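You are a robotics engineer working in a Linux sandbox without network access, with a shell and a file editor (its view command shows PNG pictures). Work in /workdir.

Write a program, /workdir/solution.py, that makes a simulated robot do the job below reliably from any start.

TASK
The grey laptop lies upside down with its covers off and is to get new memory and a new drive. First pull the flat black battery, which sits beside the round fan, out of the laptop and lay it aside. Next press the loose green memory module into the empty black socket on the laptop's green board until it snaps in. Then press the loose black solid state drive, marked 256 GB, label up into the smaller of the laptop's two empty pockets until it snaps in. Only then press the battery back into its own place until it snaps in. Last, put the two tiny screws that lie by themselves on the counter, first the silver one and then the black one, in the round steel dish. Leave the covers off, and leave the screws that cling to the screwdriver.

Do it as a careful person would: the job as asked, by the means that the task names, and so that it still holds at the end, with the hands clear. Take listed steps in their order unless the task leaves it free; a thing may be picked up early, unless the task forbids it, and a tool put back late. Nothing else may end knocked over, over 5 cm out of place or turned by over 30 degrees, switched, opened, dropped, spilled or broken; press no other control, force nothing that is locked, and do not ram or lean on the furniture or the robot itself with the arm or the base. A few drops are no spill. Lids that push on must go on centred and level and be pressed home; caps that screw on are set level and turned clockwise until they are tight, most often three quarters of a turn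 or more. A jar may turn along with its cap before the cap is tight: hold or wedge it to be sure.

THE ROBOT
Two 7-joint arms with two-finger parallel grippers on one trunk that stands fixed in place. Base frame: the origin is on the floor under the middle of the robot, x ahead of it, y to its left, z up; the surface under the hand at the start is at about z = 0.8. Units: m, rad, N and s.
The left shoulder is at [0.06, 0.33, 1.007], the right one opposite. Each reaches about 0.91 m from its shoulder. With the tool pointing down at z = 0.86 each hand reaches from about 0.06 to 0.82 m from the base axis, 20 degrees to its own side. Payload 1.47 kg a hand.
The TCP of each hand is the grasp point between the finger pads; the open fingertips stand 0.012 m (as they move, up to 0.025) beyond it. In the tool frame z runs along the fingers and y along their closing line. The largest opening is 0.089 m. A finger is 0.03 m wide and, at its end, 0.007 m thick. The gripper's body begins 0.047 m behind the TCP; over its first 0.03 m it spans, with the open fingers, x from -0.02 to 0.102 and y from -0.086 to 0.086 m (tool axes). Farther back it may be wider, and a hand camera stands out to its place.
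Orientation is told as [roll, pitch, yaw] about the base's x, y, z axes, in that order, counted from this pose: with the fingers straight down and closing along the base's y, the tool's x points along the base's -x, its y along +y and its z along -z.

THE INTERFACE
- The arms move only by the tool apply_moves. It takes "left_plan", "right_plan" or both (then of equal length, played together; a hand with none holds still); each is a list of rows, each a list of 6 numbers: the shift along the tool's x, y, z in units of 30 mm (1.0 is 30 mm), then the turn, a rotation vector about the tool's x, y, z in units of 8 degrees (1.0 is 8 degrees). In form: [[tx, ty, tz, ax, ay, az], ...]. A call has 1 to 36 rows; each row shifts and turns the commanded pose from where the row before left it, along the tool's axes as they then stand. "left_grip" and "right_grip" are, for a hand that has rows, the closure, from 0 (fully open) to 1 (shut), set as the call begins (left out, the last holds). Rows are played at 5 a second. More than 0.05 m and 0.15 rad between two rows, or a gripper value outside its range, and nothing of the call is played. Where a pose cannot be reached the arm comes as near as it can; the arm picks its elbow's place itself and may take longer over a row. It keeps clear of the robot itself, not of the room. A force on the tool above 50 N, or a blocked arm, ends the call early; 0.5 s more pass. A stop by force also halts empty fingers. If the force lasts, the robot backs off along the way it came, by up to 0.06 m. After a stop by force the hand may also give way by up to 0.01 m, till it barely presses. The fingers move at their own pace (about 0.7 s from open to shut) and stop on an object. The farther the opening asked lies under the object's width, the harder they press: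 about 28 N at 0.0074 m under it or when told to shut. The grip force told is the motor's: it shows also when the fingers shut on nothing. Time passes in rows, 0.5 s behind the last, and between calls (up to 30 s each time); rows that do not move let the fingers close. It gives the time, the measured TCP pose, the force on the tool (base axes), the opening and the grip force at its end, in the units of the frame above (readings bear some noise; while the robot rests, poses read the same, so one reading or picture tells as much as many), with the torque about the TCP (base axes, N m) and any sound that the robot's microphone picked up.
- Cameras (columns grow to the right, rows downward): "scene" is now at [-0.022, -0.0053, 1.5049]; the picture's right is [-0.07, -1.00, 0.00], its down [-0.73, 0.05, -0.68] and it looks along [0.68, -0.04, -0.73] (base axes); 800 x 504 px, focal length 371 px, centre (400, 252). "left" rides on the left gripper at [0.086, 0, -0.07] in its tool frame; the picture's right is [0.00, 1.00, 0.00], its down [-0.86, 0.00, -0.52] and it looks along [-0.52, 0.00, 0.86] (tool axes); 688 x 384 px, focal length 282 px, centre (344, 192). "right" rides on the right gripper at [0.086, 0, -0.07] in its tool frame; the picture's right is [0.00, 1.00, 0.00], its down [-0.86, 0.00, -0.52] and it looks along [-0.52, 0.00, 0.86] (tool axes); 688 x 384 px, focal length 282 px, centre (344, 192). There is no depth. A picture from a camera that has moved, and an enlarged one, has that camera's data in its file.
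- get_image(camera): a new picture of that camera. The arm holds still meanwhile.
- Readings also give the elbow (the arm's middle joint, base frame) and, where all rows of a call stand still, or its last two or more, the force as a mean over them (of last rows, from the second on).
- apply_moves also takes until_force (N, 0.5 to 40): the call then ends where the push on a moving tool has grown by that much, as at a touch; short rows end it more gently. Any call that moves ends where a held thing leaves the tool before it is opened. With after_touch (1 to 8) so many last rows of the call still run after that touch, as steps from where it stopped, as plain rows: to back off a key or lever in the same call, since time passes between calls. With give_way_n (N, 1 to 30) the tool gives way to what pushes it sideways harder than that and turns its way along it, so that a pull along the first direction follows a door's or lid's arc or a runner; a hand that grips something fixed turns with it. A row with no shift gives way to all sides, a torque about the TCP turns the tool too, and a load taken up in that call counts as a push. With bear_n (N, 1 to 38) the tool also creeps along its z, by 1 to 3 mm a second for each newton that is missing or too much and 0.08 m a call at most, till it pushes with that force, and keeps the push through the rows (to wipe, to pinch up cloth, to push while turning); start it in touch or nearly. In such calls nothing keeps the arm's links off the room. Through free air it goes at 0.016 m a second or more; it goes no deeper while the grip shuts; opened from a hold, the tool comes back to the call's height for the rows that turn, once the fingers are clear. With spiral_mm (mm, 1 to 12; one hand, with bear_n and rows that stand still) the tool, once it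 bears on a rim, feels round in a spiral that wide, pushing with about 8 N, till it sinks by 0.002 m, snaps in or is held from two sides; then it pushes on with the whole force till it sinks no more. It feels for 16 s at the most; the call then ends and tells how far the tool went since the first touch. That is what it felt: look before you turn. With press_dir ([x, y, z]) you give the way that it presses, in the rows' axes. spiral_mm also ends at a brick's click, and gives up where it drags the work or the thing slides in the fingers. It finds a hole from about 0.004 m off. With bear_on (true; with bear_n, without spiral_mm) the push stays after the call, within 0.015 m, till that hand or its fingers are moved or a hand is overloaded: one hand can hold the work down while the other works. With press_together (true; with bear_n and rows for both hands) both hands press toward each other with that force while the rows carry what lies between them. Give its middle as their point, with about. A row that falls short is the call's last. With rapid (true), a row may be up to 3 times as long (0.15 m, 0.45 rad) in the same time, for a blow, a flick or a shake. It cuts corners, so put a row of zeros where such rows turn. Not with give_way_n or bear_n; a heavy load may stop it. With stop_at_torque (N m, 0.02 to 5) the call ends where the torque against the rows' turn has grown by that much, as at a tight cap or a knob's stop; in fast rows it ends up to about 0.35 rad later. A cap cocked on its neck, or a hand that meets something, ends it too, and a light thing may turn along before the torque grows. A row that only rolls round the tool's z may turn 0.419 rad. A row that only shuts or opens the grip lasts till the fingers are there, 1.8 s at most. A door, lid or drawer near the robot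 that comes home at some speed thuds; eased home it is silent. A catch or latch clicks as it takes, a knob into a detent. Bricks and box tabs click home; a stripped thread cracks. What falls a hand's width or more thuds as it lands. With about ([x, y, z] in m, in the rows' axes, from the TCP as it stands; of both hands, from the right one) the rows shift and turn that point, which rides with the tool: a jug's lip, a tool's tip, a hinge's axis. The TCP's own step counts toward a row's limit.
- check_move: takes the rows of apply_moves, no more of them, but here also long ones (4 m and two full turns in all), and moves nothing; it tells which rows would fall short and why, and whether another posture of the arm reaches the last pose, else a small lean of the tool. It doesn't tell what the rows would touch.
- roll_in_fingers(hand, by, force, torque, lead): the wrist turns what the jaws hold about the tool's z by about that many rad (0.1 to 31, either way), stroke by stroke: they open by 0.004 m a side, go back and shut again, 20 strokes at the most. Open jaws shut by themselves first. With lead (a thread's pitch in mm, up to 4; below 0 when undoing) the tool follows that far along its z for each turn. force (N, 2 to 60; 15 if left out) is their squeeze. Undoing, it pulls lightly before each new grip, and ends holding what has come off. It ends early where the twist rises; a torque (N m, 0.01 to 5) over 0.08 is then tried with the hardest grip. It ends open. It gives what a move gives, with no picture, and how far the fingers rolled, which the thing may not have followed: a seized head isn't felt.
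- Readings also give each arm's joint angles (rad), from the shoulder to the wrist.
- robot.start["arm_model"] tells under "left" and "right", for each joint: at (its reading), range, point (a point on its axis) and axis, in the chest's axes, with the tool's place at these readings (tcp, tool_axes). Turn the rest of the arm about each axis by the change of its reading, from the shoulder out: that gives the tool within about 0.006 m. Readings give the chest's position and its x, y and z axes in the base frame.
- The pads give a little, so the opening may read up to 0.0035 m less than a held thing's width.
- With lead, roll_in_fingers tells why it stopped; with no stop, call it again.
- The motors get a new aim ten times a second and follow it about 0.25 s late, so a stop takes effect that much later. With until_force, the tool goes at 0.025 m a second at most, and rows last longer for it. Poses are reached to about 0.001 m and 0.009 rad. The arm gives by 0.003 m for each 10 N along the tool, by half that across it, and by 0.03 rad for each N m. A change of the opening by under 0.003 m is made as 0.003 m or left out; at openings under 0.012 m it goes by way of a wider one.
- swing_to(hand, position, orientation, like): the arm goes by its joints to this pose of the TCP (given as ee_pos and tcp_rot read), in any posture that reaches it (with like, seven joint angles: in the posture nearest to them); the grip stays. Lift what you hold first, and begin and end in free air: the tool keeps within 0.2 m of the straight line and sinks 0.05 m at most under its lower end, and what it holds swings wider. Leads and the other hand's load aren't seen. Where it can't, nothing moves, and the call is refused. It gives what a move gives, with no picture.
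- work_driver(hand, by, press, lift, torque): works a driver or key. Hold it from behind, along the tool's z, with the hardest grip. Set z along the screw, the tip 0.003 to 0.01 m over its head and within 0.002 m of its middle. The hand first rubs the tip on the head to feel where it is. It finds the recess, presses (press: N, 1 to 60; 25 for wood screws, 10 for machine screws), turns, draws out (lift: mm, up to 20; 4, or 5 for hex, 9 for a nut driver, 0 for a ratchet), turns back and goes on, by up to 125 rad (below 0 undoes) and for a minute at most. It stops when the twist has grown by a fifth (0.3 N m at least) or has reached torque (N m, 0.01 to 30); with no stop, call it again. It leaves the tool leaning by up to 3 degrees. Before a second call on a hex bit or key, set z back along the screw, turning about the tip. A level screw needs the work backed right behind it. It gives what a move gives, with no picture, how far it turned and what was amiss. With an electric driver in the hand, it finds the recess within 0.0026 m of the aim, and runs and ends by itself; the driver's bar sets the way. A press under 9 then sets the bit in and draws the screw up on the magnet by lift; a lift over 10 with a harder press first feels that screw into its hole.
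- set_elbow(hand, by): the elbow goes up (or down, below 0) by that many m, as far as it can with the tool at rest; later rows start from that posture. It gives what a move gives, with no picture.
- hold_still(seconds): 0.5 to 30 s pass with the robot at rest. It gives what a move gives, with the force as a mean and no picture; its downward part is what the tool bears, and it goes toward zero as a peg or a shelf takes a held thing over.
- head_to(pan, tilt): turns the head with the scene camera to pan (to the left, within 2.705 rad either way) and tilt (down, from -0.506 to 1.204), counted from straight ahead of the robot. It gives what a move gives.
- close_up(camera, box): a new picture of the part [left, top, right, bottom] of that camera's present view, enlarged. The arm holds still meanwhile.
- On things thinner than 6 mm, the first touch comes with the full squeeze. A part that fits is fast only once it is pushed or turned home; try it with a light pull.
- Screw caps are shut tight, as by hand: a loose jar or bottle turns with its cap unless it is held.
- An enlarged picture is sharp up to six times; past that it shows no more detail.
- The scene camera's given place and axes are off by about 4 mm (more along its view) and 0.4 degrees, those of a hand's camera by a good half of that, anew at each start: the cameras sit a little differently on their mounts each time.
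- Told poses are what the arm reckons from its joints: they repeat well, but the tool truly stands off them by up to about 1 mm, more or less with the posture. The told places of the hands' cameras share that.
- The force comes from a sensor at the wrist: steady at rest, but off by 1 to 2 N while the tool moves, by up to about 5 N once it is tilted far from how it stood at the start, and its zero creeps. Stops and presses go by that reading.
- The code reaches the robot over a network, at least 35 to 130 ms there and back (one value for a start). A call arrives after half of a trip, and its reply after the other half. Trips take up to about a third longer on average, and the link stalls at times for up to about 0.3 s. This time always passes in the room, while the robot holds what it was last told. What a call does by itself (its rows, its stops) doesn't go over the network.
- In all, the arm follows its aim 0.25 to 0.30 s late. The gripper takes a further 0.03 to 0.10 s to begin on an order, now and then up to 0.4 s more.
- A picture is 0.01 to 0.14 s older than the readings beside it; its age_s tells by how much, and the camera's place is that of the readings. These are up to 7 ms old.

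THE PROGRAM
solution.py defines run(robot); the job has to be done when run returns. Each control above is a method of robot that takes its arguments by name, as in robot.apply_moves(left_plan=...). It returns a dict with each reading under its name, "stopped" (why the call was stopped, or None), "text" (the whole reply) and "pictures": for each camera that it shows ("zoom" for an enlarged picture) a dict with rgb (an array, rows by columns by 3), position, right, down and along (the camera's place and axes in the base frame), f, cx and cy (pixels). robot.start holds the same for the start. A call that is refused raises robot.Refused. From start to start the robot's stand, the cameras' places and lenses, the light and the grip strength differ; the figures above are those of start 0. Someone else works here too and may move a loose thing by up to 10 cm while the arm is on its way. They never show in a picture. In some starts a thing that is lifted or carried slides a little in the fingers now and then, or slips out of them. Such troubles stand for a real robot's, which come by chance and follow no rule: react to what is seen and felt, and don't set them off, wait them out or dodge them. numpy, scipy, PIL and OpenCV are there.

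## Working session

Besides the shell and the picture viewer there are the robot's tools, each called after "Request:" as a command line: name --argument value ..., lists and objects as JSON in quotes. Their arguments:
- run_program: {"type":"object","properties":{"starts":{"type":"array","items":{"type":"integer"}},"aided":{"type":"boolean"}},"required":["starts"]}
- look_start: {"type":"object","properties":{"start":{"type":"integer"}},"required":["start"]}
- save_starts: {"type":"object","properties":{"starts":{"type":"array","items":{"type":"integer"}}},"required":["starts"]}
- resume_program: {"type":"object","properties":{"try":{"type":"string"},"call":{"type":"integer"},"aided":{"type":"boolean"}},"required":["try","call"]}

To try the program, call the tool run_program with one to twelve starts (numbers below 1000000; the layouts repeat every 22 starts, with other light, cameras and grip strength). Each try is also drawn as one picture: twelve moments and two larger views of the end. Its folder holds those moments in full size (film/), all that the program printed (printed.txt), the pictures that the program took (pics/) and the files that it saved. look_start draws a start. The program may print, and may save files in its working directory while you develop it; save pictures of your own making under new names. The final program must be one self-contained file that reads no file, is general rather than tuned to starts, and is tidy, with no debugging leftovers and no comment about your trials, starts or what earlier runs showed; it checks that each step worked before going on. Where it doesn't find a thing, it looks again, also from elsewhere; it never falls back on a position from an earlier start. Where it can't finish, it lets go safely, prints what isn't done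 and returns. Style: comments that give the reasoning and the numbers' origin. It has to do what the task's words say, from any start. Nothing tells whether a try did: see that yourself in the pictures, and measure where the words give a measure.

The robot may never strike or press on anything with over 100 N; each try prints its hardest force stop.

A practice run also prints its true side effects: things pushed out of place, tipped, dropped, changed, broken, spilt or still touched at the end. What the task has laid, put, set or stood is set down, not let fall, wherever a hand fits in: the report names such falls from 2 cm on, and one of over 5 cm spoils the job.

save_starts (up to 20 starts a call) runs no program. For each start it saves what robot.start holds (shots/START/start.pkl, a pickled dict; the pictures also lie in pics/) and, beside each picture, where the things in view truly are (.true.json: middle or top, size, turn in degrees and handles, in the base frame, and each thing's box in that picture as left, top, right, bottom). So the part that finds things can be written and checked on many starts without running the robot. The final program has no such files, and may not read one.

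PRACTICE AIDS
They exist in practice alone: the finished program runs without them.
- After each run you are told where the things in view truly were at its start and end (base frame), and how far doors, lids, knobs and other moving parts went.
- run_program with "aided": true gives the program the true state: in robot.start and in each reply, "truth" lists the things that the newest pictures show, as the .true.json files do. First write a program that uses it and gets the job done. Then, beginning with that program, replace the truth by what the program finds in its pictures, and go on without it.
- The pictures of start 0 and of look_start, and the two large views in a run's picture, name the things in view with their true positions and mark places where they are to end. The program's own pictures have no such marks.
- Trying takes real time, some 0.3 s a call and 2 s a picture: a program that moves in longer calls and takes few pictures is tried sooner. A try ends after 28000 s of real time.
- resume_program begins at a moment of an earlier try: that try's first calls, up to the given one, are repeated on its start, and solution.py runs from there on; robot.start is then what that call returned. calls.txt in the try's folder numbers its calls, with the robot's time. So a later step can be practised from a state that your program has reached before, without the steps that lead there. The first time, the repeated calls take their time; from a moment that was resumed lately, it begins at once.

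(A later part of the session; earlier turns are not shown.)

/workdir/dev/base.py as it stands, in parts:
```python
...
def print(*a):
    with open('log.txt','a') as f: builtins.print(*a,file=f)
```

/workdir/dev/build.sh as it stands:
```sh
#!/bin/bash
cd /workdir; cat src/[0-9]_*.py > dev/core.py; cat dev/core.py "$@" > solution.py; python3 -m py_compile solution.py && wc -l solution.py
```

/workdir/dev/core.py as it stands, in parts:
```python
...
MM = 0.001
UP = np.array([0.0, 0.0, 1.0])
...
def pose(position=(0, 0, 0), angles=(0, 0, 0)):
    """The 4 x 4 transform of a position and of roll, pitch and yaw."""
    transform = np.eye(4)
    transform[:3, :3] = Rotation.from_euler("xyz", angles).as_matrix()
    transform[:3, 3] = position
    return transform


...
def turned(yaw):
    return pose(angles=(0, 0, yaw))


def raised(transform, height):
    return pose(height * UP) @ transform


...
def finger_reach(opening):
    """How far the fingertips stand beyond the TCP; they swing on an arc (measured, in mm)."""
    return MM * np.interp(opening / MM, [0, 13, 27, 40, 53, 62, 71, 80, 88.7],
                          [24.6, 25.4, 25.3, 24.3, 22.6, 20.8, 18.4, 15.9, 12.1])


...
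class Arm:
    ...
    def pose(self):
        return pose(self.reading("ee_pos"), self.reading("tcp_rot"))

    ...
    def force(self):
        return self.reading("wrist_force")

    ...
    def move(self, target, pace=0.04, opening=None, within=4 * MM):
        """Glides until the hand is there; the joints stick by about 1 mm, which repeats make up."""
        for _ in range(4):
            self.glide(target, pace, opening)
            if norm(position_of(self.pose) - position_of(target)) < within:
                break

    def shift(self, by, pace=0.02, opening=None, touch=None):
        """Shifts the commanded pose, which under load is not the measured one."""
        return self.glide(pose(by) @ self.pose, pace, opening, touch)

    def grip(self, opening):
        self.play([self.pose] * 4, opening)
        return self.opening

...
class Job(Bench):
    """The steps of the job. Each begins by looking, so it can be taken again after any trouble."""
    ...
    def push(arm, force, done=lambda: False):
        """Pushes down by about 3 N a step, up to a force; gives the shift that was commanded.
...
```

Request:
run_program --starts '[105,106,107,108,109,110]'

```text
start 105: the program ran to its end; ended at 586 s after 426 calls; force stops 2, the hardest at 50 N; side effects: none; picture: runs/012_start105/film.png
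truly, at the start (base frame, m): laptop middle [0.504, -0.023, 0.816], turned -85.0 degrees; steel parts dish middle [0.74, -0.12, 0.822], turned -90.0 degrees; solid state drive middle [0.54, 0.29, 0.803], turned -90.0 degrees; eight gigabyte memory module middle [0.492, -0.302, 0.804], turned -99.0 degrees; cross-head screwdriver middle [0.421, -0.327, 0.81], turned -91.0 degrees; laptop lid middle [0.503, -0.023, 0.805], turned to -0.0 degrees (shut 0.0, open 135.0); cooling fan middle [0.563, -0.152, 0.818], turned to -0.0 degrees (shut 0.0, open 360.0); swivel cap middle [0.419, -0.447, 0.81], turned to 0.0 degrees (shut 0.0, open 360.0); laptop battery middle [0.555, -0.061, 0.818], turned -85.0 degrees; anti-slip mat middle [0.557, -0.539, 0.801], its own corners [[0.417, 0.023, 0.801], [0.399, -1.097, 0.801], [0.697, -1.101, 0.801], [0.715, 0.018, 0.801]], 100% lying open
truly, at the end (base frame, m): laptop middle [0.505, -0.024, 0.816], turned -85.0 degrees; laptop screw middle [0.719, -0.107, 0.819], turned 1.0 degrees; steel parts dish middle [0.74, -0.12, 0.822], turned -90.0 degrees; laptop screw middle [0.728, -0.141, 0.819], turned -80.0 degrees; swivel cap middle [0.419, -0.447, 0.81], turned to 0.0 degrees (shut 0.0, open 360.0); cross-head screwdriver middle [0.421, -0.327, 0.81], turned -91.0 degrees; anti-slip mat middle [0.557, -0.539, 0.801], its own corners [[0.417, 0.023, 0.801], [0.399, -1.097, 0.801], [0.697, -1.101, 0.801], [0.715, 0.018, 0.801]], 100% lying open; tester screwdriver middle [0.591, -0.773, 0.809], turned -92.0 degrees; cleaning cloth middle [0.642, 0.738, 0.801], its own corners [[0.524, 0.844, 0.801], [0.534, 0.627, 0.802], [0.754, 0.636, 0.802], [0.744, 0.853, 0.802]], 100% lying open
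truly, parts that move: laptop lid turns from 0 (shut) to 135 (open) degrees: -0 at the start, -0 to -0 on the way, -0 at the end; cooling fan turns from 0 (shut) to 360 (open) degrees: -0 at the start, -0 to -0 on the way, 0 at the end; swivel cap turns from 0 (shut) to 360 (open) degrees: 0 at the start, 0 to 0 on the way, 0 at the end; disc tray slides from 0 (shut) to 115 (open) mm: 0 at the start, 0 to 0 on the way, 0 at the end; middle right sliding door slides from 0 (shut) to 500 (open) mm: 0 at the start, 0 to 0 on the way, 0 at the end; middle left sliding door slides from 0 (shut) to 500 (open) mm: 0 at the start, 0 to 0 on the way, 0 at the end
All steps are done.

start 106: the program ran to its end; ended at 570 s after 410 calls; force stops 0; side effects: none; picture: runs/012_start106/film.png
truly, at the start (base frame, m): laptop middle [0.504, -0.023, 0.816], turned -85.0 degrees; steel parts dish middle [0.74, -0.12, 0.822], turned -90.0 degrees; cooling fan middle [0.563, -0.152, 0.818], turned to -0.0 degrees (shut 0.0, open 360.0); eight gigabyte memory module middle [0.492, -0.302, 0.804], turned -99.0 degrees; laptop battery middle [0.555, -0.061, 0.818], turned -85.0 degrees; cross-head screwdriver middle [0.421, -0.327, 0.81], turned -91.0 degrees; laptop lid middle [0.503, -0.023, 0.805], turned to -0.0 degrees (shut 0.0, open 135.0); swivel cap middle [0.419, -0.447, 0.81], turned to 0.0 degrees (shut 0.0, open 360.0); solid state drive middle [0.54, 0.29, 0.803], turned -90.0 degrees
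truly, at the end (base frame, m): laptop middle [0.506, -0.024, 0.816], turned -84.0 degrees; laptop screw middle [0.726, -0.107, 0.817], turned -107.0 degrees; steel parts dish middle [0.74, -0.12, 0.822], turned -90.0 degrees; laptop screw middle [0.719, -0.133, 0.819], turned -80.0 degrees; swivel cap middle [0.419, -0.447, 0.81], turned to 0.0 degrees (shut 0.0, open 360.0); eject pin middle [0.448, 0.632, 0.8], turned -55.0 degrees; cross-head screwdriver middle [0.421, -0.327, 0.81], turned -91.0 degrees; anti-slip mat middle [0.557, -0.539, 0.801], its own corners [[0.417, 0.023, 0.801], [0.399, -1.097, 0.801], [0.697, -1.101, 0.801], [0.715, 0.018, 0.801]], 100% lying open; tester screwdriver middle [0.591, -0.773, 0.809], turned -92.0 degrees; cleaning cloth middle [0.642, 0.738, 0.801], its own corners [[0.524, 0.844, 0.801], [0.534, 0.627, 0.802], [0.754, 0.636, 0.802], [0.744, 0.853, 0.802]], 100% lying open
truly, parts that move: cooling fan turns from 0 (shut) to 360 (open) degrees: -0 at the start, -0 to 0.1 on the way, 0 at the end; laptop lid turns from 0 (shut) to 135 (open) degrees: -0 at the start, -0 to -0 on the way, -0 at the end; swivel cap turns from 0 (shut) to 360 (open) degrees: 0 at the start, 0 to 0 on the way, 0 at the end; disc tray slides from 0 (shut) to 115 (open) mm: 0 at the start, 0 to 0 on the way, 0 at the end; middle right sliding door slides from 0 (shut) to 500 (open) mm: 0 at the start, 0 to 0 on the way, 0 at the end
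All steps are done.

start 107: the program ran to its end; ended at 525 s after 333 calls; force stops 0; side effects: none; picture: runs/012_start107/film.png
truly, at the start (base frame, m): laptop middle [0.504, -0.023, 0.816], turned -85.0 degrees; steel parts dish middle [0.74, -0.12, 0.822], turned -90.0 degrees; cooling fan middle [0.563, -0.152, 0.818], turned to -0.0 degrees (shut 0.0, open 360.0); laptop lid middle [0.503, -0.023, 0.805], turned to -0.0 degrees (shut 0.0, open 135.0); laptop battery middle [0.555, -0.061, 0.818], turned -85.0 degrees; eight gigabyte memory module middle [0.492, -0.302, 0.804], turned -99.0 degrees; cross-head screwdriver middle [0.421, -0.327, 0.81], turned -91.0 degrees; swivel cap middle [0.419, -0.447, 0.81], turned to 0.0 degrees (shut 0.0, open 360.0); solid state drive middle [0.54, 0.29, 0.803], turned -90.0 degrees
truly, at the end (base frame, m): laptop middle [0.505, -0.024, 0.816], turned -85.0 degrees; steel parts dish middle [0.74, -0.12, 0.822], turned -90.0 degrees; swivel cap middle [0.419, -0.447, 0.81], turned to 0.0 degrees (shut 0.0, open 360.0); cross-head screwdriver middle [0.421, -0.327, 0.81], turned -91.0 degrees; anti-slip mat middle [0.557, -0.539, 0.801], its own corners [[0.417, 0.023, 0.801], [0.399, -1.097, 0.801], [0.697, -1.101, 0.801], [0.715, 0.018, 0.801]], 100% lying open; laptop battery middle [0.578, -0.381, 0.807], turned -85.0 degrees; tester screwdriver middle [0.591, -0.773, 0.809], turned -91.0 degrees; cleaning cloth middle [0.642, 0.738, 0.801], its own corners [[0.524, 0.844, 0.801], [0.534, 0.627, 0.802], [0.754, 0.636, 0.802], [0.744, 0.853, 0.802]], 100% lying open
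truly, parts that move: cooling fan turns from 0 (shut) to 360 (open) degrees: -0 at the start, -0 to 0.1 on the way, 0.1 at the end; laptop lid turns from 0 (shut) to 135 (open) degrees: -0 at the start, -0 to -0 on the way, -0 at the end; swivel cap turns from 0 (shut) to 360 (open) degrees: 0 at the start, 0 to 0 on the way, 0 at the end; disc tray slides from 0 (shut) to 115 (open) mm: 0 at the start, 0 to 0 on the way, 0 at the end; middle right sliding door slides from 0 (shut) to 500 (open) mm: 0 at the start, 0 to 0 on the way, 0 at the end; middle left sliding door slides from 0 (shut) to 500 (open) mm: 0 at the start, 0 to 0 on the way, 0 at the end
Stopped, as a finger lands on something beside the drive. Not done: fit the drive; put the battery back; find the two screws; put the silver screw in the dish; put the black screw in the dish.

start 108: the program ran to its end; ended at 653 s after 465 calls; force stops 0; side effects: none; picture: runs/012_start108/film.png
truly, at the start (base frame, m): laptop middle [0.504, -0.023, 0.816], turned -85.0 degrees; steel parts dish middle [0.74, -0.12, 0.822], turned -90.0 degrees; cooling fan middle [0.563, -0.152, 0.818], turned to -0.0 degrees (shut 0.0, open 360.0); eight gigabyte memory module middle [0.492, -0.302, 0.804], turned -99.0 degrees; cross-head screwdriver middle [0.421, -0.327, 0.81], turned -91.0 degrees; laptop battery middle [0.555, -0.061, 0.818], turned -85.0 degrees; laptop lid middle [0.503, -0.023, 0.805], turned to -0.0 degrees (shut 0.0, open 135.0); swivel cap middle [0.419, -0.447, 0.81], turned to 0.0 degrees (shut 0.0, open 360.0); solid state drive middle [0.54, 0.29, 0.803], turned -90.0 degrees
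truly, at the end (base frame, m): laptop middle [0.505, -0.023, 0.816], turned -85.0 degrees; laptop screw middle [0.721, -0.108, 0.819], turned -1.0 degrees; steel parts dish middle [0.74, -0.12, 0.822], turned -90.0 degrees; laptop screw middle [0.729, -0.142, 0.819], turned -79.0 degrees; swivel cap middle [0.419, -0.447, 0.81], turned to 0.0 degrees (shut 0.0, open 360.0); cross-head screwdriver middle [0.421, -0.327, 0.81], turned -91.0 degrees; anti-slip mat middle [0.557, -0.539, 0.801], its own corners [[0.417, 0.023, 0.801], [0.399, -1.097, 0.801], [0.697, -1.101, 0.801], [0.715, 0.018, 0.801]], 100% lying open; tester screwdriver middle [0.591, -0.773, 0.809], turned -91.0 degrees; cleaning cloth middle [0.642, 0.738, 0.801], its own corners [[0.524, 0.844, 0.801], [0.534, 0.627, 0.802], [0.754, 0.636, 0.802], [0.744, 0.853, 0.802]], 100% lying open
truly, parts that move: cooling fan turns from 0 (shut) to 360 (open) degrees: -0 at the start, -0 to 0.1 on the way, 0.1 at the end; laptop lid turns from 0 (shut) to 135 (open) degrees: -0 at the start, -0 to -0 on the way, -0 at the end; swivel cap turns from 0 (shut) to 360 (open) degrees: 0 at the start, 0 to 0 on the way, 0 at the end; disc tray slides from 0 (shut) to 115 (open) mm: 0 at the start, 0 to 0 on the way, 0 at the end; middle right sliding door slides from 0 (shut) to 500 (open) mm: 0 at the start, 0 to 0 on the way, 0 at the end; middle left sliding door slides from 0 (shut) to 500 (open) mm: 0 at the start, 0 to 0 on the way, 0 at the end
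All steps are done.

start 109: the program ran to its end; ended at 624 s after 440 calls; force stops 0; side effects: none; picture: runs/012_start109/film.png
truly, at the start (base frame, m): laptop middle [0.504, -0.023, 0.816], turned -85.0 degrees; steel parts dish middle [0.74, -0.12, 0.822], turned -90.0 degrees; cross-head screwdriver middle [0.421, -0.327, 0.81], turned -91.0 degrees; laptop lid middle [0.503, -0.023, 0.805], turned to -0.0 degrees (shut 0.0, open 135.0); eight gigabyte memory module middle [0.492, -0.302, 0.804], turned -99.0 degrees; cooling fan middle [0.563, -0.152, 0.818], turned to -0.0 degrees (shut 0.0, open 360.0); solid state drive middle [0.54, 0.29, 0.803], turned -90.0 degrees; laptop battery middle [0.555, -0.061, 0.818], turned -85.0 degrees; swivel cap middle [0.419, -0.447, 0.81], turned to 0.0 degrees (shut 0.0, open 360.0)
truly, at the end (base frame, m): laptop middle [0.506, -0.023, 0.816], turned -84.0 degrees; laptop screw middle [0.719, -0.105, 0.819], turned -31.0 degrees; steel parts dish middle [0.74, -0.12, 0.822], turned -90.0 degrees; laptop screw middle [0.742, -0.142, 0.817], turned -49.0 degrees; swivel cap middle [0.419, -0.447, 0.81], turned to 0.0 degrees (shut 0.0, open 360.0); eject pin middle [0.448, 0.632, 0.8], turned -55.0 degrees; cross-head screwdriver middle [0.421, -0.327, 0.81], turned -91.0 degrees; anti-slip mat middle [0.557, -0.539, 0.801], its own corners [[0.417, 0.023, 0.801], [0.399, -1.097, 0.801], [0.697, -1.101, 0.801], [0.715, 0.018, 0.801]], 100% lying open; tester screwdriver middle [0.591, -0.773, 0.809], turned -91.0 degrees; cleaning cloth middle [0.642, 0.738, 0.801], its own corners [[0.524, 0.844, 0.801], [0.534, 0.627, 0.802], [0.754, 0.636, 0.802], [0.744, 0.853, 0.802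]], 100% lying open
truly, parts that move: laptop lid turns from 0 (shut) to 135 (open) degrees: -0 at the start, -0 to -0 on the way, -0 at the end; cooling fan turns from 0 (shut) to 360 (open) degrees: -0 at the start, -0 to 0.1 on the way, 0.1 at the end; swivel cap turns from 0 (shut) to 360 (open) degrees: 0 at the start, 0 to 0 on the way, 0 at the end; disc tray slides from 0 (shut) to 115 (open) mm: 0 at the start, 0 to 0 on the way, 0 at the end; middle right sliding door slides from 0 (shut) to 500 (open) mm: 0 at the start, 0 to 0 on the way, 0 at the end
All steps are done.

start 110: the program ran to its end; ended at 1330 s after 1119 calls; force stops 2, the hardest at 50 N; side effects: none; picture: runs/012_start110/film.png
truly, at the start (base frame, m): laptop middle [0.454, 0.027, 0.816], turned -85.0 degrees; steel parts dish middle [0.69, -0.07, 0.822], turned -90.0 degrees; eight gigabyte memory module middle [0.442, -0.252, 0.804], turned -99.0 degrees; cross-head screwdriver middle [0.371, -0.277, 0.81], turned -91.0 degrees; cooling fan middle [0.513, -0.102, 0.818], turned to -0.0 degrees (shut 0.0, open 360.0); laptop battery middle [0.505, -0.011, 0.818], turned -85.0 degrees; laptop lid middle [0.453, 0.027, 0.805], turned to -0.0 degrees (shut 0.0, open 135.0); swivel cap middle [0.369, -0.397, 0.81], turned to 0.0 degrees (shut 0.0, open 360.0); solid state drive middle [0.49, 0.34, 0.803], turned -90.0 degrees
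truly, at the end (base frame, m): laptop middle [0.456, 0.026, 0.816], turned -85.0 degrees; steel parts dish middle [0.69, -0.07, 0.822], turned -90.0 degrees; swivel cap middle [0.372, -0.388, 0.81], turned to 0.0 degrees (shut 0.0, open 360.0); eject pin middle [0.398, 0.682, 0.8], turned -55.0 degrees; anti-slip mat middle [0.509, -0.482, 0.801], its own corners [[0.367, 0.073, 0.801], [0.352, -1.037, 0.801], [0.65, -1.041, 0.801], [0.665, 0.068, 0.801]], 100% lying open; cross-head screwdriver middle [0.373, -0.269, 0.81], turned -90.0 degrees; tester screwdriver middle [0.544, -0.713, 0.809], turned -91.0 degrees; cleaning cloth middle [0.592, 0.788, 0.801], its own corners [[0.474, 0.895, 0.801], [0.484, 0.677, 0.802], [0.703, 0.686, 0.802], [0.694, 0.903, 0.802]], 100% lying open
truly, parts that move: cooling fan turns from 0 (shut) to 360 (open) degrees: -0 at the start, -0 to 0.2 on the way, -0 at the end; laptop lid turns from 0 (shut) to 135 (open) degrees: -0 at the start, -0 to -0 on the way, -0 at the end; swivel cap turns from 0 (shut) to 360 (open) degrees: 0 at the start, 0 to 0 on the way, 0 at the end; eject key slides from 0 (shut) to 1 (open) mm: -0 at the start, -0 to -0 on the way, -0 at the end; disc tray slides from 0 (shut) to 115 (open) mm: 0 at the start, 0 to 0 on the way, 0 at the end; kitchen scale tare button slides from 0 (shut) to 2 (open) mm: -0 at the start, -0 to -0 on the way, -0 at the end; middle right sliding door slides from 0 (shut) to 500 (open) mm: 0 at the start, 0 to 0 on the way, 0 at the end
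All steps are done.
```

```bash
cd /workdir && for s in 105 106 107 108 109 110; do echo == $s; grep "^!" runs/012_start$s/log.txt | cut -c1-220; done
```

```text
== 105
! press_home TROUBLE stopped in row 11 (right hand): the force on the tool passed its limit at 50 N (the readings are from after the stop); the commanded pose is now the measured one
! fit_in TROUBLE stopped in row 11 (right hand): the force on the tool passed its limit at 50 N (the readings are from after the stop); the commanded pose is now the measured one
! press_home TROUBLE stopped in row 1 (left hand): the force on the tool passed its limit at 50 N (the readings are from after the stop); the commanded pose is now the measured one
! fit_in TROUBLE stopped in row 1 (left hand): the force on the tool passed its limit at 50 N (the readings are from after the stop); the commanded pose is now the measured one
== 106
== 107
! carry TROUBLE stopped in row 14 (right hand): the held thing left the tool; the commanded pose is now the measured one
! take_battery_out TROUBLE stopped in row 14 (right hand): the held thing left the tool; the commanded pose is now the measured one
! set_down TROUBLE stopped in row 9 (left hand): the held thing left the tool; the commanded pose is now the measured one
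! fit_in TROUBLE stopped in row 9 (left hand): the held thing left the tool; the commanded pose is now the measured one
! take TROUBLE a finger lands on something beside the drive
! fit_in TROUBLE a finger lands on something beside the drive
! take TROUBLE a finger lands on something beside the drive
! fit_in TROUBLE a finger lands on something beside the drive
! take TROUBLE a finger lands on something beside the drive
! fit_in TROUBLE a finger lands on something beside the drive
! take TROUBLE a finger lands on something beside the drive
! fit_in TROUBLE a finger lands on something beside the drive
! take TROUBLE a finger lands on something beside the drive
! fit_in TROUBLE a finger lands on something beside the drive
== 108
! take TROUBLE stopped in row 7 (right hand): the held thing left the tool; the commanded pose is now the measured one
! take_battery_out TROUBLE stopped in row 7 (right hand): the held thing left the tool; the commanded pose is now the measured one
! carry TROUBLE stopped in row 16 (right hand): the held thing left the tool; the commanded pose is now the measured one
! take_battery_out TROUBLE stopped in row 16 (right hand): the held thing left the tool; the commanded pose is now the measured one
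== 109
! carry TROUBLE stopped in row 14 (right hand): the held thing left the tool; the commanded pose is now the measured one
! fit_in TROUBLE stopped in row 14 (right hand): the held thing left the tool; the commanded pose is now the measured one
== 110
! steady_laptop TROUBLE stopped in row 1 (left hand): the force on the tool passed its limit at 50 N (the readings are from after the stop); the commanded pose is now the measured one
! take_battery_out TROUBLE stopped in row 1 (left hand): the force on the tool passed its limit at 50 N (the readings are from after the stop); the commanded pose is now the measured one
! take TROUBLE stopped in row 3 (right hand): the held thing left the tool; the commanded pose is now the measured one
! fit_in TROUBLE stopped in row 3 (right hand): the held thing left the tool; the commanded pose is now the measured one
! press_home TROUBLE stopped in row 1 (left hand): the force on the tool passed its limit at 50 N (the readings are from after the stop); the commanded pose is now the measured one
! fit_in TROUBLE stopped in row 1 (left hand): the force on the tool passed its limit at 50 N (the readings are from after the stop); the commanded pose is now the measured one
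! clear_away TROUBLE the screw does not show in the dish
! clear_away TROUBLE the screw does not show in the dish
```

```bash
cd /workdir && grep -B16 -A6 "^! press_home" runs/012_start105/log.txt | grep -v "^    fit" | cut -c1-220; echo; echo ==== 110;  grep -B12 -A5 "^! press_home\|^! steady" runs/012_start110/log.txt | grep -v "^    fit" | cut -c1-220
```

```text
  #199 r n25 t275.9 [434.4 -89.2 837.8] [   0.1    0.2 -175.5] F [0.0, 0.6, 2.8] w 67.5 q7 1.349 E [ 299.  -493.  1076.2] U d): the force on the tool changed by as much as was  
  #200 r n3 t277.3 [434.2 -89.7 837.3] [   0.1    0.2 -175.5] F [-0.2, 0.5, 0.1] w 75.6 q7 1.349 E [ 299.1 -494.1 1076. ]   
  #201 r n4 t278.7 [434.  -90.2 866.5] [   0.1    0.3 -175.5] F [0.0, 0.3, 0.0] w 75.6 q7 1.339 E [ 296.1 -492.1 1090. ]   
> glance right memory module  @201
  #202 close_up {'camera': 'right', 'box': [210, 149, 475, 297]} 
< glance memory module inhand [  2.2  -0.8 -45.5] [  0.1   0.3 180. ] seat [ 0.4  0.2 -0.1] [ 0.  0. -0.]
> lies_on_seat memory module @202
< lies_on_seat memory module True snapped=False [ 0.4  0.2 -0.1] [ 0.  0. -0.]
> press_home right memory module @202
  #203 r n3 t280.7 [434.2 -90.1 866.9] [   0.1    0.3 -175.5] F [0.0, 0.3, -0.2] w 0.0 q7 1.337 E [ 296.1 -492.1 1090. ]   
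  #204 r n2 t281.7 [431.5 -88.9 848.4] [   0.1    0.2 -175.5] F [-0.1, 0.3, 0.3] w 0.0 q7 1.353 E [ 298.1 -492.9 1079.8]   
  #205 r n1 t282.5 [432.4 -90.  848.2] [   0.    -0.3 -175.5] F [0.2, 0.4, 0.1] w 0.0 q7 1.344 E [ 298.1 -492.9 1079.8]   
  #206 r n1 t283.3 [432.5 -89.8 849.5] [   0.    -0.3 -175.5] F [-0.1, 0.6, 0.1] w 0.0 q7 1.344 E [ 298.1 -492.9 1079.8]   
  #207 r n1 t284.1 [431.6 -90.1 848.3] [  -0.4    0.3 -175.5] F [0.0, 0.2, 0.4] w 0.0 q7 1.349 E [ 295.8 -496.  1079.2]   
  #208 r n19 t286.9 [431.7 -89.9 844.9] [  -0.4    0.2 -175.5] F [0.1, -0.2, 1.1] w 0.0 q7 1.349 E [ 297.  -495.  1079.1] U d): the force on the tool passed its limit at 50 N ( snap
! press_home TROUBLE stopped in row 11 (right hand): the force on the tool passed its limit at 50 N (the readings are from after the stop); the commanded pose is now the measured one
! fit_in TROUBLE stopped in row 11 (right hand): the force on the tool passed its limit at 50 N (the readings are from after the stop); the commanded pose is now the measured one
> recover @208
  #209 r n3 t288.1 [431.6 -89.7 845.6] [  -0.4    0.2 -175.5] F [-0.2, 1.4, 1.6] w 7.5 q7 1.349 E [ 297.  -495.  1079.1]   
  #210 r n4 t289.5 [431.4 -90.1 871.4] [  -0.4    0.2 -175.5] F [0.0, 0.4, 0.2] w 8.1 q7 1.339 E [ 294.1 -493.9 1091.1]   
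> fit_in memory module @210
> find laptop @210
--
  #247 l n4 t340.6 [419.7  55.9 871.8] [ 0.2 -0.1 94.7] F [0.1, 0.6, 0.2] w 78.0 q7 -0.681 E [ 145.9  320.  1291.9]   
> glance left drive  @247
  #248 close_up {'camera': 'left', 'box': [146, 103, 546, 326]} 
< glance drive inhand [ -0.7   0.6 -51.6] [ -0.1  -0.2 -90. ] seat [ 0.6 -0.2 -0.2] [ 0.   0.  -0.2]
> lies_on_seat drive @248
< lies_on_seat drive True snapped=False [ 0.6 -0.2 -0.2] [ 0.   0.  -0.2]
> press_home left drive @248
  #249 l n3 t342.7 [419.7  55.9 871.2] [ 0.2 -0.1 94.7] F [-0.2, 0.5, 0.3] w 0.0 q7 -0.679 E [ 145.9  320.  1291.9]   
  #250 l n3 t343.9 [426.4  56.3 847.1] [ 0.3 -0.2 94.7] F [0.0, 0.5, 0.3] w 0.0 q7 -0.604 E [ 173.   327.2 1281.9]   
  #251 l n1 t344.7 [427.5  56.  848.8] [-0.2  0.4 94.7] F [-0.2, 0.3, 0.2] w 0.0 q7 -0.613 E [ 170.1  327.  1284. ]   
  #252 l n1 t345.5 [426.8  56.1 847.5] [-0.3 -0.1 94.7] F [0.0, 0.5, 0.4] w 0.0 q7 -0.6 E [ 171.   327.  1283.1]   
  #253 l n19 t348.4 [427.   55.7 843.7] [-0.3 -0.1 94.7] F [0.0, 0.8, 1.8] w 0.0 q7 -0.59 E [ 175.1  326.9 1282. ] U ): the force on the tool changed by as much as was a 
  #254 l n1 t349.2 [427.8  55.1 843.7] [-0.3  0.  94.7] F [-0.2, 0.9, 4.9] w 0.0 q7 -0.59 E [ 175.1  326.9 1280.8]   
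  #255 l n1 t350.0 [427.6  55.2 843.2] [-0.4  0.1 94.7] F [0.3, 0.3, 6.3] w 0.0 q7 -0.59 E [ 175.  327. 1282.]   
  #256 l n1 t350.9 [427.3  56.3 844.2] [-0.3  0.  94.5] F [-1.0, 1.8, 2.6] w 0.0 q7 -0.597 E [ 173.9  326.9 1281.9]  : the force on the tool passed its limit at 50 N (th snap
! press_home TROUBLE stopped in row 1 (left hand): the force on the tool passed its limit at 50 N (the readings are from after the stop); the commanded pose is now the measured one
! fit_in TROUBLE stopped in row 1 (left hand): the force on the tool passed its limit at 50 N (the readings are from after the stop); the commanded pose is now the measured one
> recover @256
  #257 l n3 t352.3 [427.9  55.2 844.7] [-0.4  0.1 94.6] F [0.8, 1.1, 2.7] w 7.5 q7 -0.593 E [ 174.9  326.8 1282.2]   
  #258 l n4 t353.7 [427.3  56.1 870.6] [-0.3  0.  94.5] F [-0.1, 0.5, 0.2] w 8.1 q7 -0.67 E [ 152.   322.  1289.9]   
> fit_in drive @258
> find laptop @258

==== 110
> steady_laptop @128
  #129 r n14 t177.9 [ 301.7 -549.1 1001. ] [ -0.1   0.1 180. ] F [-0.4, -0.5, 0.2] w 88.9 q7 0.396 E [ -30. -614. 1016.]   
  #130 l n13 t181.3 [496.9  98.1 890.4] [ -0.2 -17.3 -85.6] F [0.0, 0.2, -0.4] w 88.9 q7 1.658 E [ 124.   270.  1292.1]   
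  #131 l n1 t182.9 [498.5  98.4 866.5] [  0.2 -17.3 -85.4] F [0.2, 0.3, -0.3] w 88.9 q7 1.583 E [ 130.   254.  1285.9]   
  #132 l n3 t184.7 [498.5  98.4 866.5] [  0.2 -17.3 -85.4] F [0.1, 0.2, -0.3] w 0.0 q7 1.583 E [ 130.   254.  1285.9]   
  #133 l n3 t186.1 [497.6  99.4 843.3] [  0.2 -17.3 -85.4] F [0.1, 0.2, -0.4] w 0.0 q7 1.508 E [ 137.   239.  1279.9]   
  #134 l n1 t187.0 [497.5  99.  843.2] [ -0.4 -17.3 -85.8] F [0.1, 0.4, -0.2] w 0.0 q7 1.501 E [ 137.8  237.8 1279.1]   
  #135 l n26 t189.8 [498.2  97.7 840.1] [ -0.4 -17.3 -85.8] F [-0.4, -0.2, 1.5] w 0.0 q7 1.492 E [ 140.  234. 1277.] U ): the force on the tool changed by as much as was a 
  #136 l n1 t190.7 [499.   97.8 840. ] [ -0.3 -17.3 -85.8] F [0.3, -0.7, 3.9] w 0.0 q7 1.489 E [ 140.  234. 1277.]   
  #137 l n1 t191.5 [498.8  97.8 840. ] [ -0.1 -17.3 -85.8] F [0.6, 0.2, 6.5] w 0.0 q7 1.489 E [ 140.  234. 1277.]   
  #138 l n1 t192.3 [498.8  97.8 839.7] [ -0.1 -17.4 -85.8] F [0.4, 0.3, 8.8] w 0.0 q7 1.487 E [ 140.  234. 1277.]   
  #139 l n1 t193.4 [498.7  98.2 840.1] [ -0.1 -17.2 -85.8] F [-1.4, 0.7, 3.1] w 0.0 q7 1.489 E [ 139.   234.1 1277.1]  : the force on the tool passed its limit at 50 N (th 
! steady_laptop TROUBLE stopped in row 1 (left hand): the force on the tool passed its limit at 50 N (the readings are from after the stop); the commanded pose is now the measured one
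! take_battery_out TROUBLE stopped in row 1 (left hand): the force on the tool passed its limit at 50 N (the readings are from after the stop); the commanded pose is now the measured one
> recover @139
  #140 l n4 t194.8 [499.3  98.  869.3] [ -0.1 -17.4 -85.8] F [0.0, 0.3, -0.3] w 0.0 q7 1.569 E [ 128.9  251.1 1285.1]   
> take_battery_out @140
> find laptop @140
--
> lies_on_seat drive @282
< lies_on_seat drive True snapped=False [ 0.  -0.3  0.2] [ 0.   0.  -0.7]
> press_home left drive @282
  #283 l n3 t410.0 [370.6 105.7 871.4] [-0.1  0.1 94.1] F [-0.1, 0.0, -0.6] w 0.0 q7 -0.188 E [ 206.9  484.9 1213.9]   
  #284 l n3 t411.2 [379.5 106.9 846.9] [ 0.1 -0.1 94.1] F [0.1, 0.1, -0.2] w 0.0 q7 -0.188 E [ 216.1  478.1 1212.9]   
  #285 l n1 t412.1 [378.3 105.7 846.6] [ 0.1  0.  94.1] F [-0.3, 0.1, -0.4] w 0.0 q7 -0.183 E [ 216.9  476.9 1213. ]   
  #286 l n1 t413.0 [379.3 105.9 847.7] [ 0.   0.  94.1] F [-0.2, 0.1, -0.7] w 0.0 q7 -0.187 E [ 216.9  476.9 1213. ]   
  #287 l n1 t413.9 [379.4 107.  846.6] [ 0.1  0.  94.1] F [-0.2, 0.2, -0.4] w 0.0 q7 -0.187 E [ 216.1  478.  1212.9]   
  #288 l n19 t416.5 [379.5 106.6 843.8] [ 0.1  0.  94.1] F [-0.2, 0.2, 0.2] w 0.0 q7 -0.185 E [ 217.   477.2 1213. ] U ): the force on the tool changed by as much as was a 
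  #289 l n1 t417.3 [379.  105.9 843.3] [ 0.   0.1 94.1] F [0.1, 0.7, 3.3] w 0.0 q7 -0.182 E [ 217.   477.2 1213. ]   
  #290 l n1 t418.2 [379.1 106.1 843.1] [ 0.   0.2 94.1] F [-0.9, 0.5, 5.5] w 0.0 q7 -0.183 E [ 217.   477.2 1213. ]   
  #291 l n1 t419.2 [379.1 106.8 843.9] [-0.1  0.2 94. ] F [0.0, 1.9, 2.1] w 0.0 q7 -0.185 E [ 217.   477.2 1213. ]  : the force on the tool passed its limit at 50 N (th snap
! press_home TROUBLE stopped in row 1 (left hand): the force on the tool passed its limit at 50 N (the readings are from after the stop); the commanded pose is now the measured one
! fit_in TROUBLE stopped in row 1 (left hand): the force on the tool passed its limit at 50 N (the readings are from after the stop); the commanded pose is now the measured one
> recover @291
  #292 l n3 t420.6 [379.4 105.6 844.5] [-0.1  0.1 94. ] F [-0.2, 0.4, 2.2] w 8.2 q7 -0.183 E [ 217.   476.2 1212.9]   
  #293 l n4 t422.0 [379.2 106.5 870.2] [-0.1  0.2 94.1] F [-0.1, 0.1, -0.8] w 8.2 q7 -0.206 E [ 207.9  481.9 1214.9]   
> fit_in drive @293
```

```bash
cd /workdir && grep -rl "passed its limit" runs/*/*.txt | head -20; grep -rh "passed its limit" runs/00*/*.txt | cut -c1-300 | head; sed -n 135,142p runs/012_start110/calls.txt | cut -c1-400; cat runs/012_start110/printed.txt
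```

```text
runs/012_start105/log.txt
runs/012_start110/log.txt
135 189.8 s apply_moves
136 190.7 s apply_moves
137 191.5 s apply_moves
138 192.3 s apply_moves
139 193.4 s apply_moves
140 194.8 s apply_moves
141 195.7 s apply_moves
142 199.1 s apply_moves
All steps are done.
```

```bash
cd /workdir && cp solution.py backup/solution_012.py && cat > solution.py <<'EOF'
import numpy as np
from scipy.spatial.transform import Rotation
def run(robot):
    r=robot.start
    print(list(r.keys()), list(r['pictures'].keys()))
    def step(by):
        nonlocal r
        R=Rotation.from_euler('xyz',r['left_tcp_rot']).as_matrix()
        t=R.T@np.array(by)*np.array([-1,1,-1])/0.03
        r=robot.apply_moves(left_plan=[[*t.tolist(),0,0,0]])
        print(r['clock'],r['left_ee_pos'],r['left_wrist_force'],r['left_torque'],r['left_grip_width'],r['left_gripper_force'],r['stopped'])
        if r['stopped']: print(r['text'])
    for i in range(8):
        step([-0.0003,0,-0.0015])
EOF
```

```text
(no output)
```

Request:
resume_program --try "012_start110" --call 138

```text
start 110: the program ran to its end; ended at 200 s after 8 calls; force stops 2, the hardest at 50 N; side effects: laptop is still touched; picture: runs/013_start110/film.png
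truly, at the start (base frame, m): laptop middle [0.454, 0.027, 0.816], turned -85.0 degrees; steel parts dish middle [0.69, -0.07, 0.822], turned -90.0 degrees; eight gigabyte memory module middle [0.442, -0.252, 0.804], turned -99.0 degrees; cross-head screwdriver middle [0.371, -0.277, 0.81], turned -91.0 degrees; cooling fan middle [0.513, -0.102, 0.818], turned to -0.0 degrees (shut 0.0, open 360.0); laptop battery middle [0.505, -0.011, 0.818], turned -85.0 degrees; laptop lid middle [0.453, 0.027, 0.805], turned to -0.0 degrees (shut 0.0, open 135.0); swivel cap middle [0.369, -0.397, 0.81], turned to 0.0 degrees (shut 0.0, open 360.0); solid state drive middle [0.49, 0.34, 0.803], turned -90.0 degrees
truly, at the end (base frame, m): laptop middle [0.455, 0.026, 0.816], turned -86.0 degrees; steel parts dish middle [0.69, -0.07, 0.822], turned -90.0 degrees; laptop lid middle [0.454, 0.026, 0.805], turned to -0.0 degrees (shut 0.0, open 135.0); laptop battery middle [0.506, -0.013, 0.818], turned -86.0 degrees; cooling fan middle [0.512, -0.104, 0.818], turned to 0.1 degrees (shut 0.0, open 360.0); solid state drive middle [0.49, 0.34, 0.803], turned -90.0 degrees; swivel cap middle [0.369, -0.397, 0.81], turned to 0.0 degrees (shut 0.0, open 360.0); adapter box middle [0.683, 0.174, 0.655], turned -89.0 degrees; adapter box middle [0.698, 0.055, 0.655], turned -92.0 degrees; anti-slip mat middle [0.507, -0.489, 0.801], its own corners [[0.367, 0.073, 0.801], [0.349, -1.047, 0.801], [0.647, -1.051, 0.801], [0.665, 0.069, 0.801]], 100% lying open; adapter box middle [0.65, -0.08, 0.64], turned -87.0 degrees; cross-head screwdriver middle [0.371, -0.277, 0.81], turned -91.0 degrees; adapter box middle [0.689, 0.298, 0.655], turned -87.0 degrees; eight gigabyte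 memory module middle [0.442, -0.252, 0.804], turned -99.0 degrees; tester screwdriver middle [0.541, -0.723, 0.809], turned -91.0 degrees; adapter box middle [0.699, 0.418, 0.655], turned -93.0 degrees
truly, parts that move: cooling fan turns from 0 (shut) to 360 (open) degrees: -0 at the start, -0 to 0.1 on the way, 0.1 at the end; laptop lid turns from 0 (shut) to 135 (open) degrees: -0 at the start, -0 to -0 on the way, -0 at the end; swivel cap turns from 0 (shut) to 360 (open) degrees: 0 at the start, 0 to 0 on the way, 0 at the end; disc tray slides from 0 (shut) to 115 (open) mm: 0 at the start, 0 to 0 on the way, 0 at the end; kitchen scale tare button slides from 0 (shut) to 2 (open) mm: -0 at the start, -0 to -0 on the way, -0 at the end
4, 0.73, 1.489]
left_elbow: [0.139, 0.2339, 1.2768]
right_ee_pos: [0.3016, -0.5496, 1.0012]
right_tcp_rot: [-0.002, 0.002, 3.14]
right_wrist_force: [-0.5, -0.1, 0.1]
right_torque: [0.03, -0.06, 0.01]
right_grip_width: 0.0889
right_gripper_force: 0.0
right_joint angles: [1.136, -1.667, -0.796, 2.274, -1.082, 2.203, 0.394]
right_elbow: [-0.0301, -0.6141, 1.0158]
left joints allow a turn about the tool's z of: [4.712, -1.745]
chest position: [-0.0, 0.0001, 1.007]
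chest axes: [[1.0, 0.0, 0.0001], [0.0, 1.0, 0.0], [-0.0001, 0.0, 1.0]]
head pan, tilt: [0.0, 0.92]
stops so far: 1, the hardest at 50 N
stopped in row 1 (left hand): the force on the tool passed its limit at 50 N (the readings are from after the stop); the commanded pose is now the measured one
194.2 [0.4987, 0.0979, 0.8398] [-1.6, 1.3, 5.2] [0.03, 0.04, 0.01] 0.0 22.3 None
195.1 [0.4995, 0.0985, 0.8396] [-1.7, 0.9, 9.3] [0.06, 0.1, -0.02] 0.0 23.0 None
195.9 [0.4996, 0.0984, 0.8395] [-1.7, 1.7, 9.4] [0.08, 0.08, -0.02] 0.0 22.8 None
196.8 [0.5004, 0.0979, 0.8396] [-1.0, 0.7, 12.2] [0.08, 0.08, -0.01] 0.0 22.6 None
197.7 [0.5003, 0.0979, 0.8395] [-0.7, 0.7, 14.3] [0.13, 0.11, -0.02] 0.0 22.7 None
198.8 [0.5003, 0.0984, 0.8401] [-1.8, 0.4, 3.9] [0.0, 0.06, 0.01] 0.0 22.3 stopped in row 1 (left hand): the force on the tool passed its limit at 50 N (the readings are from after the stop); the commanded pose is now the measured one
clock: 198.8
left_ee_pos: [0.5003, 0.0984, 0.8401]
left_tcp_rot: [0.0, -0.3, -1.498]
left_wrist_force: [-1.8, 0.4, 3.9]
left_torque: [0.0, 0.06, 0.01]
left_grip_width: 0.0
left_gripper_force: 22.3
left_joint angles: [-1.946, -0.297, 2.328, 2.204, 0.761, 0.73, 1.484]
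left_elbow: [0.1401, 0.2319, 1.2771]
right_ee_pos: [0.3016, -0.5496, 1.0012]
right_tcp_rot: [-0.002, 0.002, 3.141]
right_wrist_force: [-0.5, 0.1, 0.2]
right_torque: [0.0, -0.06, 0.01]
right_grip_width: 0.0889
right_gripper_force: 0.0
right_joint angles: [1.136, -1.667, -0.796, 2.274, -1.082, 2.203, 0.394]
right_elbow: [-0.0301, -0.6141, 1.0158]
left joints allow a turn about the tool's z of: [4.712, -1.745]
chest position: [-0.0, 0.0001, 1.007]
chest axes: [[1.0, 0.0, 0.0001], [0.0, 1.0, 0.0], [-0.0001, 0.0, 1.0]]
head pan, tilt: [0.0, 0.92]
stops so far: 2, the hardest at 50 N
stopped in row 1 (left hand): the force on the tool passed its limit at 50 N (the readings are from after the stop); the commanded pose is now the measured one
199.6 [0.5002, 0.0983, 0.8397] [-1.5, 1.6, 5.8] [0.06, 0.06, -0.01] 0.0 22.7 None
```

```bash
cd /workdir && head -c 1200 runs/013_start110/printed.txt; mkdir -p dev/tails && cat > dev/tails/resume_common.py <<'EOF'

# ---- resumed start: no pictures in robot.start
def resumed(robot):
    st=robot.start
    pics=dict(st.get('pictures') or {})
    for c in ('scene','left','right'):
        r=robot.get_image(camera=c); pics[c]=r['pictures'][c]
    st.update(r); st['pictures']=pics
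    return Job(robot)
EOF
cat > dev/tails/spike.py <<'EOF'

def run(robot):
    job=resumed(robot)
    arm=job.arms[1]
    home=arm.pose
    rng=np.random.default_rng(0)
    tips0=np.array([0.4985+0.002,0.0978-0.0073,0.8165])
    for name,opening,lean,mode in [('shut lean steps',0,-0.3,'steps'),('open12 lean steps',0.014,-0.3,'steps'),('shut upright steps',0,0,'steps'),('shut lean touch',0,-0.3,'touch'),('open lean touch',0.014,-0.3,'touch')]:
        stops=0;fs=[]
        arm.grip(opening)
        for k in range(8):
            hand=pose(tips0+[*rng.uniform(-.003,.003,2),0],(0,lean,-1.497))@pose(finger_reach(0)*UP)
            arm.move(raised(hand,0.008),pace=0.01)
            try:
                arm.shift(-0.02*UP,pace=0.5*MM,touch=2)
                if mode=='steps': job.push(arm,14)
                else: arm.shift(-0.015*UP,pace=0.5*MM,touch=12)
                fs.append(round(arm.force[2]))
            except Trouble as t:
                stops+=1;fs.append('X')
            arm.shift(0.015*UP,pace=0.004)
        print(name,stops,fs)
EOF
dev/build.sh dev/hook.py dev/tails/resume_common.py dev/tails/spike.py
```

```text
['stopped', 'text', 'clock', 'left_ee_pos', 'left_tcp_rot', 'left_wrist_force', 'left_torque', 'left_grip_width', 'left_gripper_force', 'left_joint angles', 'left_elbow', 'right_ee_pos', 'right_tcp_rot', 'right_wrist_force', 'right_torque', 'right_grip_width', 'right_gripper_force', 'right_joint angles', 'right_elbow', "left joints allow a turn about the tool's z of", 'chest position', 'chest axes', 'head pan, tilt', 'pictures', 'arm_model'] []
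193.4 [0.4987, 0.098, 0.8402] [-1.4, 0.7, 3.1] [-0.02, 0.04, 0.0] 0.0 22.9 stopped in row 1 (left hand): the force on the tool passed its limit at 50 N (the readings are from after the stop); the commanded pose is now the measured one
clock: 193.4
left_ee_pos: [0.4987, 0.098, 0.8402]
left_tcp_rot: [-0.001, -0.3, -1.498]
left_wrist_force: [-1.4, 0.7, 3.1]
left_torque: [-0.02, 0.04, 0.0]
left_grip_width: 0.0
left_gripper_force: 22.9
left_joint angles: [-1.953, -0.291, 2.337, 2.208, 0.754, 0.73, 1.489]
left_elbow: [0.139, 0.2339, 1.2768]
right_ee_pos: [0.3016, -0.5496, 1.0012]
right_tcp_rot: [-0.002, 0.002, 3.14]
right_wrist_force: [-0.5, -0.1, 0.1]
right_torque: [0.03, -0.06, 0.01]
right_grip_width: 0.0889
right_gripper_force: 0.0
right_joint 1298 solution.py
```

Request:
resume_program --try "012_start110" --call 131

```text
start 110: the program ran to its end; ended at 630 s after 275 calls; force stops 6, the hardest at 50 N; side effects: none; picture: runs/014_start110/film.png
truly, at the start (base frame, m): laptop middle [0.454, 0.027, 0.816], turned -85.0 degrees; steel parts dish middle [0.69, -0.07, 0.822], turned -90.0 degrees; eight gigabyte memory module middle [0.442, -0.252, 0.804], turned -99.0 degrees; cross-head screwdriver middle [0.371, -0.277, 0.81], turned -91.0 degrees; cooling fan middle [0.513, -0.102, 0.818], turned to -0.0 degrees (shut 0.0, open 360.0); laptop battery middle [0.505, -0.011, 0.818], turned -85.0 degrees; laptop lid middle [0.453, 0.027, 0.805], turned to -0.0 degrees (shut 0.0, open 135.0); swivel cap middle [0.369, -0.397, 0.81], turned to 0.0 degrees (shut 0.0, open 360.0); solid state drive middle [0.49, 0.34, 0.803], turned -90.0 degrees
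truly, at the end (base frame, m): laptop middle [0.466, 0.015, 0.817], turned -90.0 degrees; steel parts dish middle [0.69, -0.07, 0.822], turned -90.0 degrees; rear middle screw middle [0.552, 0.063, 0.822], turned -74.0 degrees; laptop lid middle [0.465, 0.015, 0.805], turned to -0.0 degrees (shut 0.0, open 135.0); laptop battery middle [0.513, -0.028, 0.818], turned -90.0 degrees; service cover screw middle [0.351, 0.04, 0.822], turned -29.0 degrees; cooling fan middle [0.512, -0.119, 0.818], turned to 1.6 degrees (shut 0.0, open 360.0); solid state drive middle [0.49, 0.34, 0.803], turned -90.0 degrees; swivel cap middle [0.369, -0.397, 0.81], turned to 0.0 degrees (shut 0.0, open 360.0); adapter box middle [0.683, 0.174, 0.655], turned -89.0 degrees; adapter box middle [0.698, 0.055, 0.655], turned -92.0 degrees; anti-slip mat middle [0.507, -0.489, 0.801], its own corners [[0.367, 0.073, 0.801], [0.349, -1.047, 0.801], [0.647, -1.051, 0.801], [0.665, 0.069, 0.801]], 100% lying open; cross-head screwdriver middle [0.371, -0.277, 0.81], turned -91.0 degrees; adapter box middle [0.689, 0.298, 0.655], turned -87.0 degrees; eight gigabyte memory module middle [0.442, -0.252, 0.804], turned -99.0 degrees; tester screwdriver middle [0.541, -0.723, 0.809], turned -91.0 degrees
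truly, parts that move: cooling fan turns from 0 (shut) to 360 (open) degrees: -0 at the start, -0 to 1.6 on the way, 1.6 at the end; laptop lid turns from 0 (shut) to 135 (open) degrees: -0 at the start, -0 to -0 on the way, -0 at the end; swivel cap turns from 0 (shut) to 360 (open) degrees: 0 at the start, 0 to 0 on the way, 0 at the end; disc tray slides from 0 (shut) to 115 (open) mm: 0 at the start, 0 to 0 on the way, 0 at the end; kitchen scale tare button slides from 0 (shut) to 2 (open) mm: -0 at the start, -0 to -0 on the way, -0 at the end
shut lean steps 2 ['X', 14, 15, 19, 15, 17, 15, 'X']
open12 lean steps 3 [16, 15, 17, 'X', 'X', 14, 'X', 14]
shut upright steps 1 [17, 15, 15, 15, 15, 'X', 17, 14]
shut lean touch 0 [2, 1, 2, 1, 2, 0, 1, 2]
open lean touch 0 [2, 1, 1, 0, 1, 1, 3, 1]
```

```bash
cd /workdir && cat > dev/tails/spike.py <<'EOF'

def run(robot):
    job=resumed(robot)
    arm=job.arms[1]
    rng=np.random.default_rng(0)
    arm.shift(0.03*UP)
    spots={'battery':np.array([0.505,-0.011,0.8215]),'floor':np.array([0.5005,0.0905,0.8165])}
    for spot,opening in [('battery',0),('battery',0.02),('battery',0.045),('battery',0.065),('floor',0),('floor',0.04)]:
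        fs=[]
        arm.shift(0.02*UP)
        arm.grip(opening)
        for k in range(5):
            hand=pose(spots[spot]+[*rng.uniform(-.003,.003,2),0],(0,0,0.087 if spot=='battery' else -1.497))@pose(finger_reach(opening)*UP)
            if spot=='battery': hand=hand@turned(np.pi)
            if k==0: arm.move(raised(hand,0.03))
            arm.move(raised(hand,0.005),pace=0.01)
            seq=[]
            try:
                arm.shift(-0.02*UP,pace=0.5*MM,touch=2);seq.append(round(arm.force[2]))
                for j in range(3):
                    arm.shift(-0.012*UP,pace=0.5*MM,touch=10);seq.append(round(arm.force[2]))
                    if arm.force[2]>18: break
            except Trouble as t:
                seq.append('X')
            fs.append(seq)
            arm.shift(0.015*UP,pace=0.004)
        print(spot,opening,fs)
EOF
dev/build.sh dev/hook.py dev/tails/resume_common.py dev/tails/spike.py
```

```text
1303 solution.py
```

Request:
resume_program --try "012_start110" --call 131

```text
start 110: the program ran to its end; ended at 590 s after 190 calls; force stops 7, the hardest at 50 N; side effects: none; picture: runs/015_start110/film.png
truly, at the start (base frame, m): laptop middle [0.454, 0.027, 0.816], turned -85.0 degrees; steel parts dish middle [0.69, -0.07, 0.822], turned -90.0 degrees; eight gigabyte memory module middle [0.442, -0.252, 0.804], turned -99.0 degrees; cross-head screwdriver middle [0.371, -0.277, 0.81], turned -91.0 degrees; cooling fan middle [0.513, -0.102, 0.818], turned to -0.0 degrees (shut 0.0, open 360.0); laptop battery middle [0.505, -0.011, 0.818], turned -85.0 degrees; laptop lid middle [0.453, 0.027, 0.805], turned to -0.0 degrees (shut 0.0, open 135.0); swivel cap middle [0.369, -0.397, 0.81],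 turned to 0.0 degrees (shut 0.0, open 360.0); solid state drive middle [0.49, 0.34, 0.803], turned -90.0 degrees
truly, at the end (base frame, m): laptop middle [0.473, 0.017, 0.816], turned -80.0 degrees; steel parts dish middle [0.69, -0.07, 0.822], turned -90.0 degrees; rear middle screw middle [0.549, 0.079, 0.822], turned -64.0 degrees; laptop lid middle [0.472, 0.017, 0.805], turned to -0.0 degrees (shut 0.0, open 135.0); laptop battery middle [0.527, -0.017, 0.818], turned -80.0 degrees; service cover screw middle [0.355, 0.022, 0.822], turned -19.0 degrees; cooling fan middle [0.541, -0.107, 0.818], turned to 0.2 degrees (shut 0.0, open 360.0); swivel cap middle [0.379, -0.399, 0.81], turned to -0.2 degrees (shut 0.0, open 360.0); solid state drive middle [0.49, 0.34, 0.803], turned -90.0 degrees; adapter box middle [0.698, 0.055, 0.655], turned -92.0 degrees; adapter box middle [0.683, 0.174, 0.655], turned -89.0 degrees; anti-slip mat middle [0.507, -0.489, 0.801], its own corners [[0.367, 0.073, 0.801], [0.349, -1.047, 0.801], [0.647, -1.051, 0.801], [0.665, 0.069, 0.801]], 100% lying open; cross-head screwdriver middle [0.387, -0.28, 0.81], turned -94.0 degrees; eight gigabyte memory module middle [0.442, -0.252, 0.804], turned -99.0 degrees; tester screwdriver middle [0.541, -0.723, 0.809], turned -91.0 degrees; cooling pad box middle [0.6, -0.27, 0.645], turned -91.0 degrees
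truly, parts that move: cooling fan turns from 0 (shut) to 360 (open) degrees: -0 at the start, -0 to 0.2 on the way, 0.2 at the end; laptop lid turns from 0 (shut) to 135 (open) degrees: -0 at the start, -0 to -0 on the way, -0 at the end; swivel cap turns from 0 (shut) to 360 (open) degrees: 0 at the start, -0.2 to 0 on the way, -0.2 at the end
battery 0 [['X'], [1, 1, 1, 2], [0, 'X'], [2, 1, 'X'], [1, 1, 1, 1]]
battery 0.02 [[1, 'X'], [1, 1, 1, 1], [1, 2, 1, 0], [1, 1, 'X'], [1, 1, 'X']]
battery 0.045 [[1, 'X'], [1, 1, 1, 1], [1, 1, 1, 1], [1, 2, 1, 2], [0, 0, 1, 1]]
battery 0.065 [[1, 2, 2, 3], [1, 2, 2, 2], [0, 1, 1, 1], [0, 0, 2, 2], [0, 3, 1, 1]]
floor 0 [[1, 2, 1, 2], [1, 0, 1, 2], [0, 0, 1, 2], [0, 1, 1, 2], [0, 1, 0, 1]]
floor 0.04 [[0, 2, 1, 1], [0, 1, 1, 1], [0, 2, 2, 2], [0, 1, 2, 2], [1, 2, 1, 1]]
```

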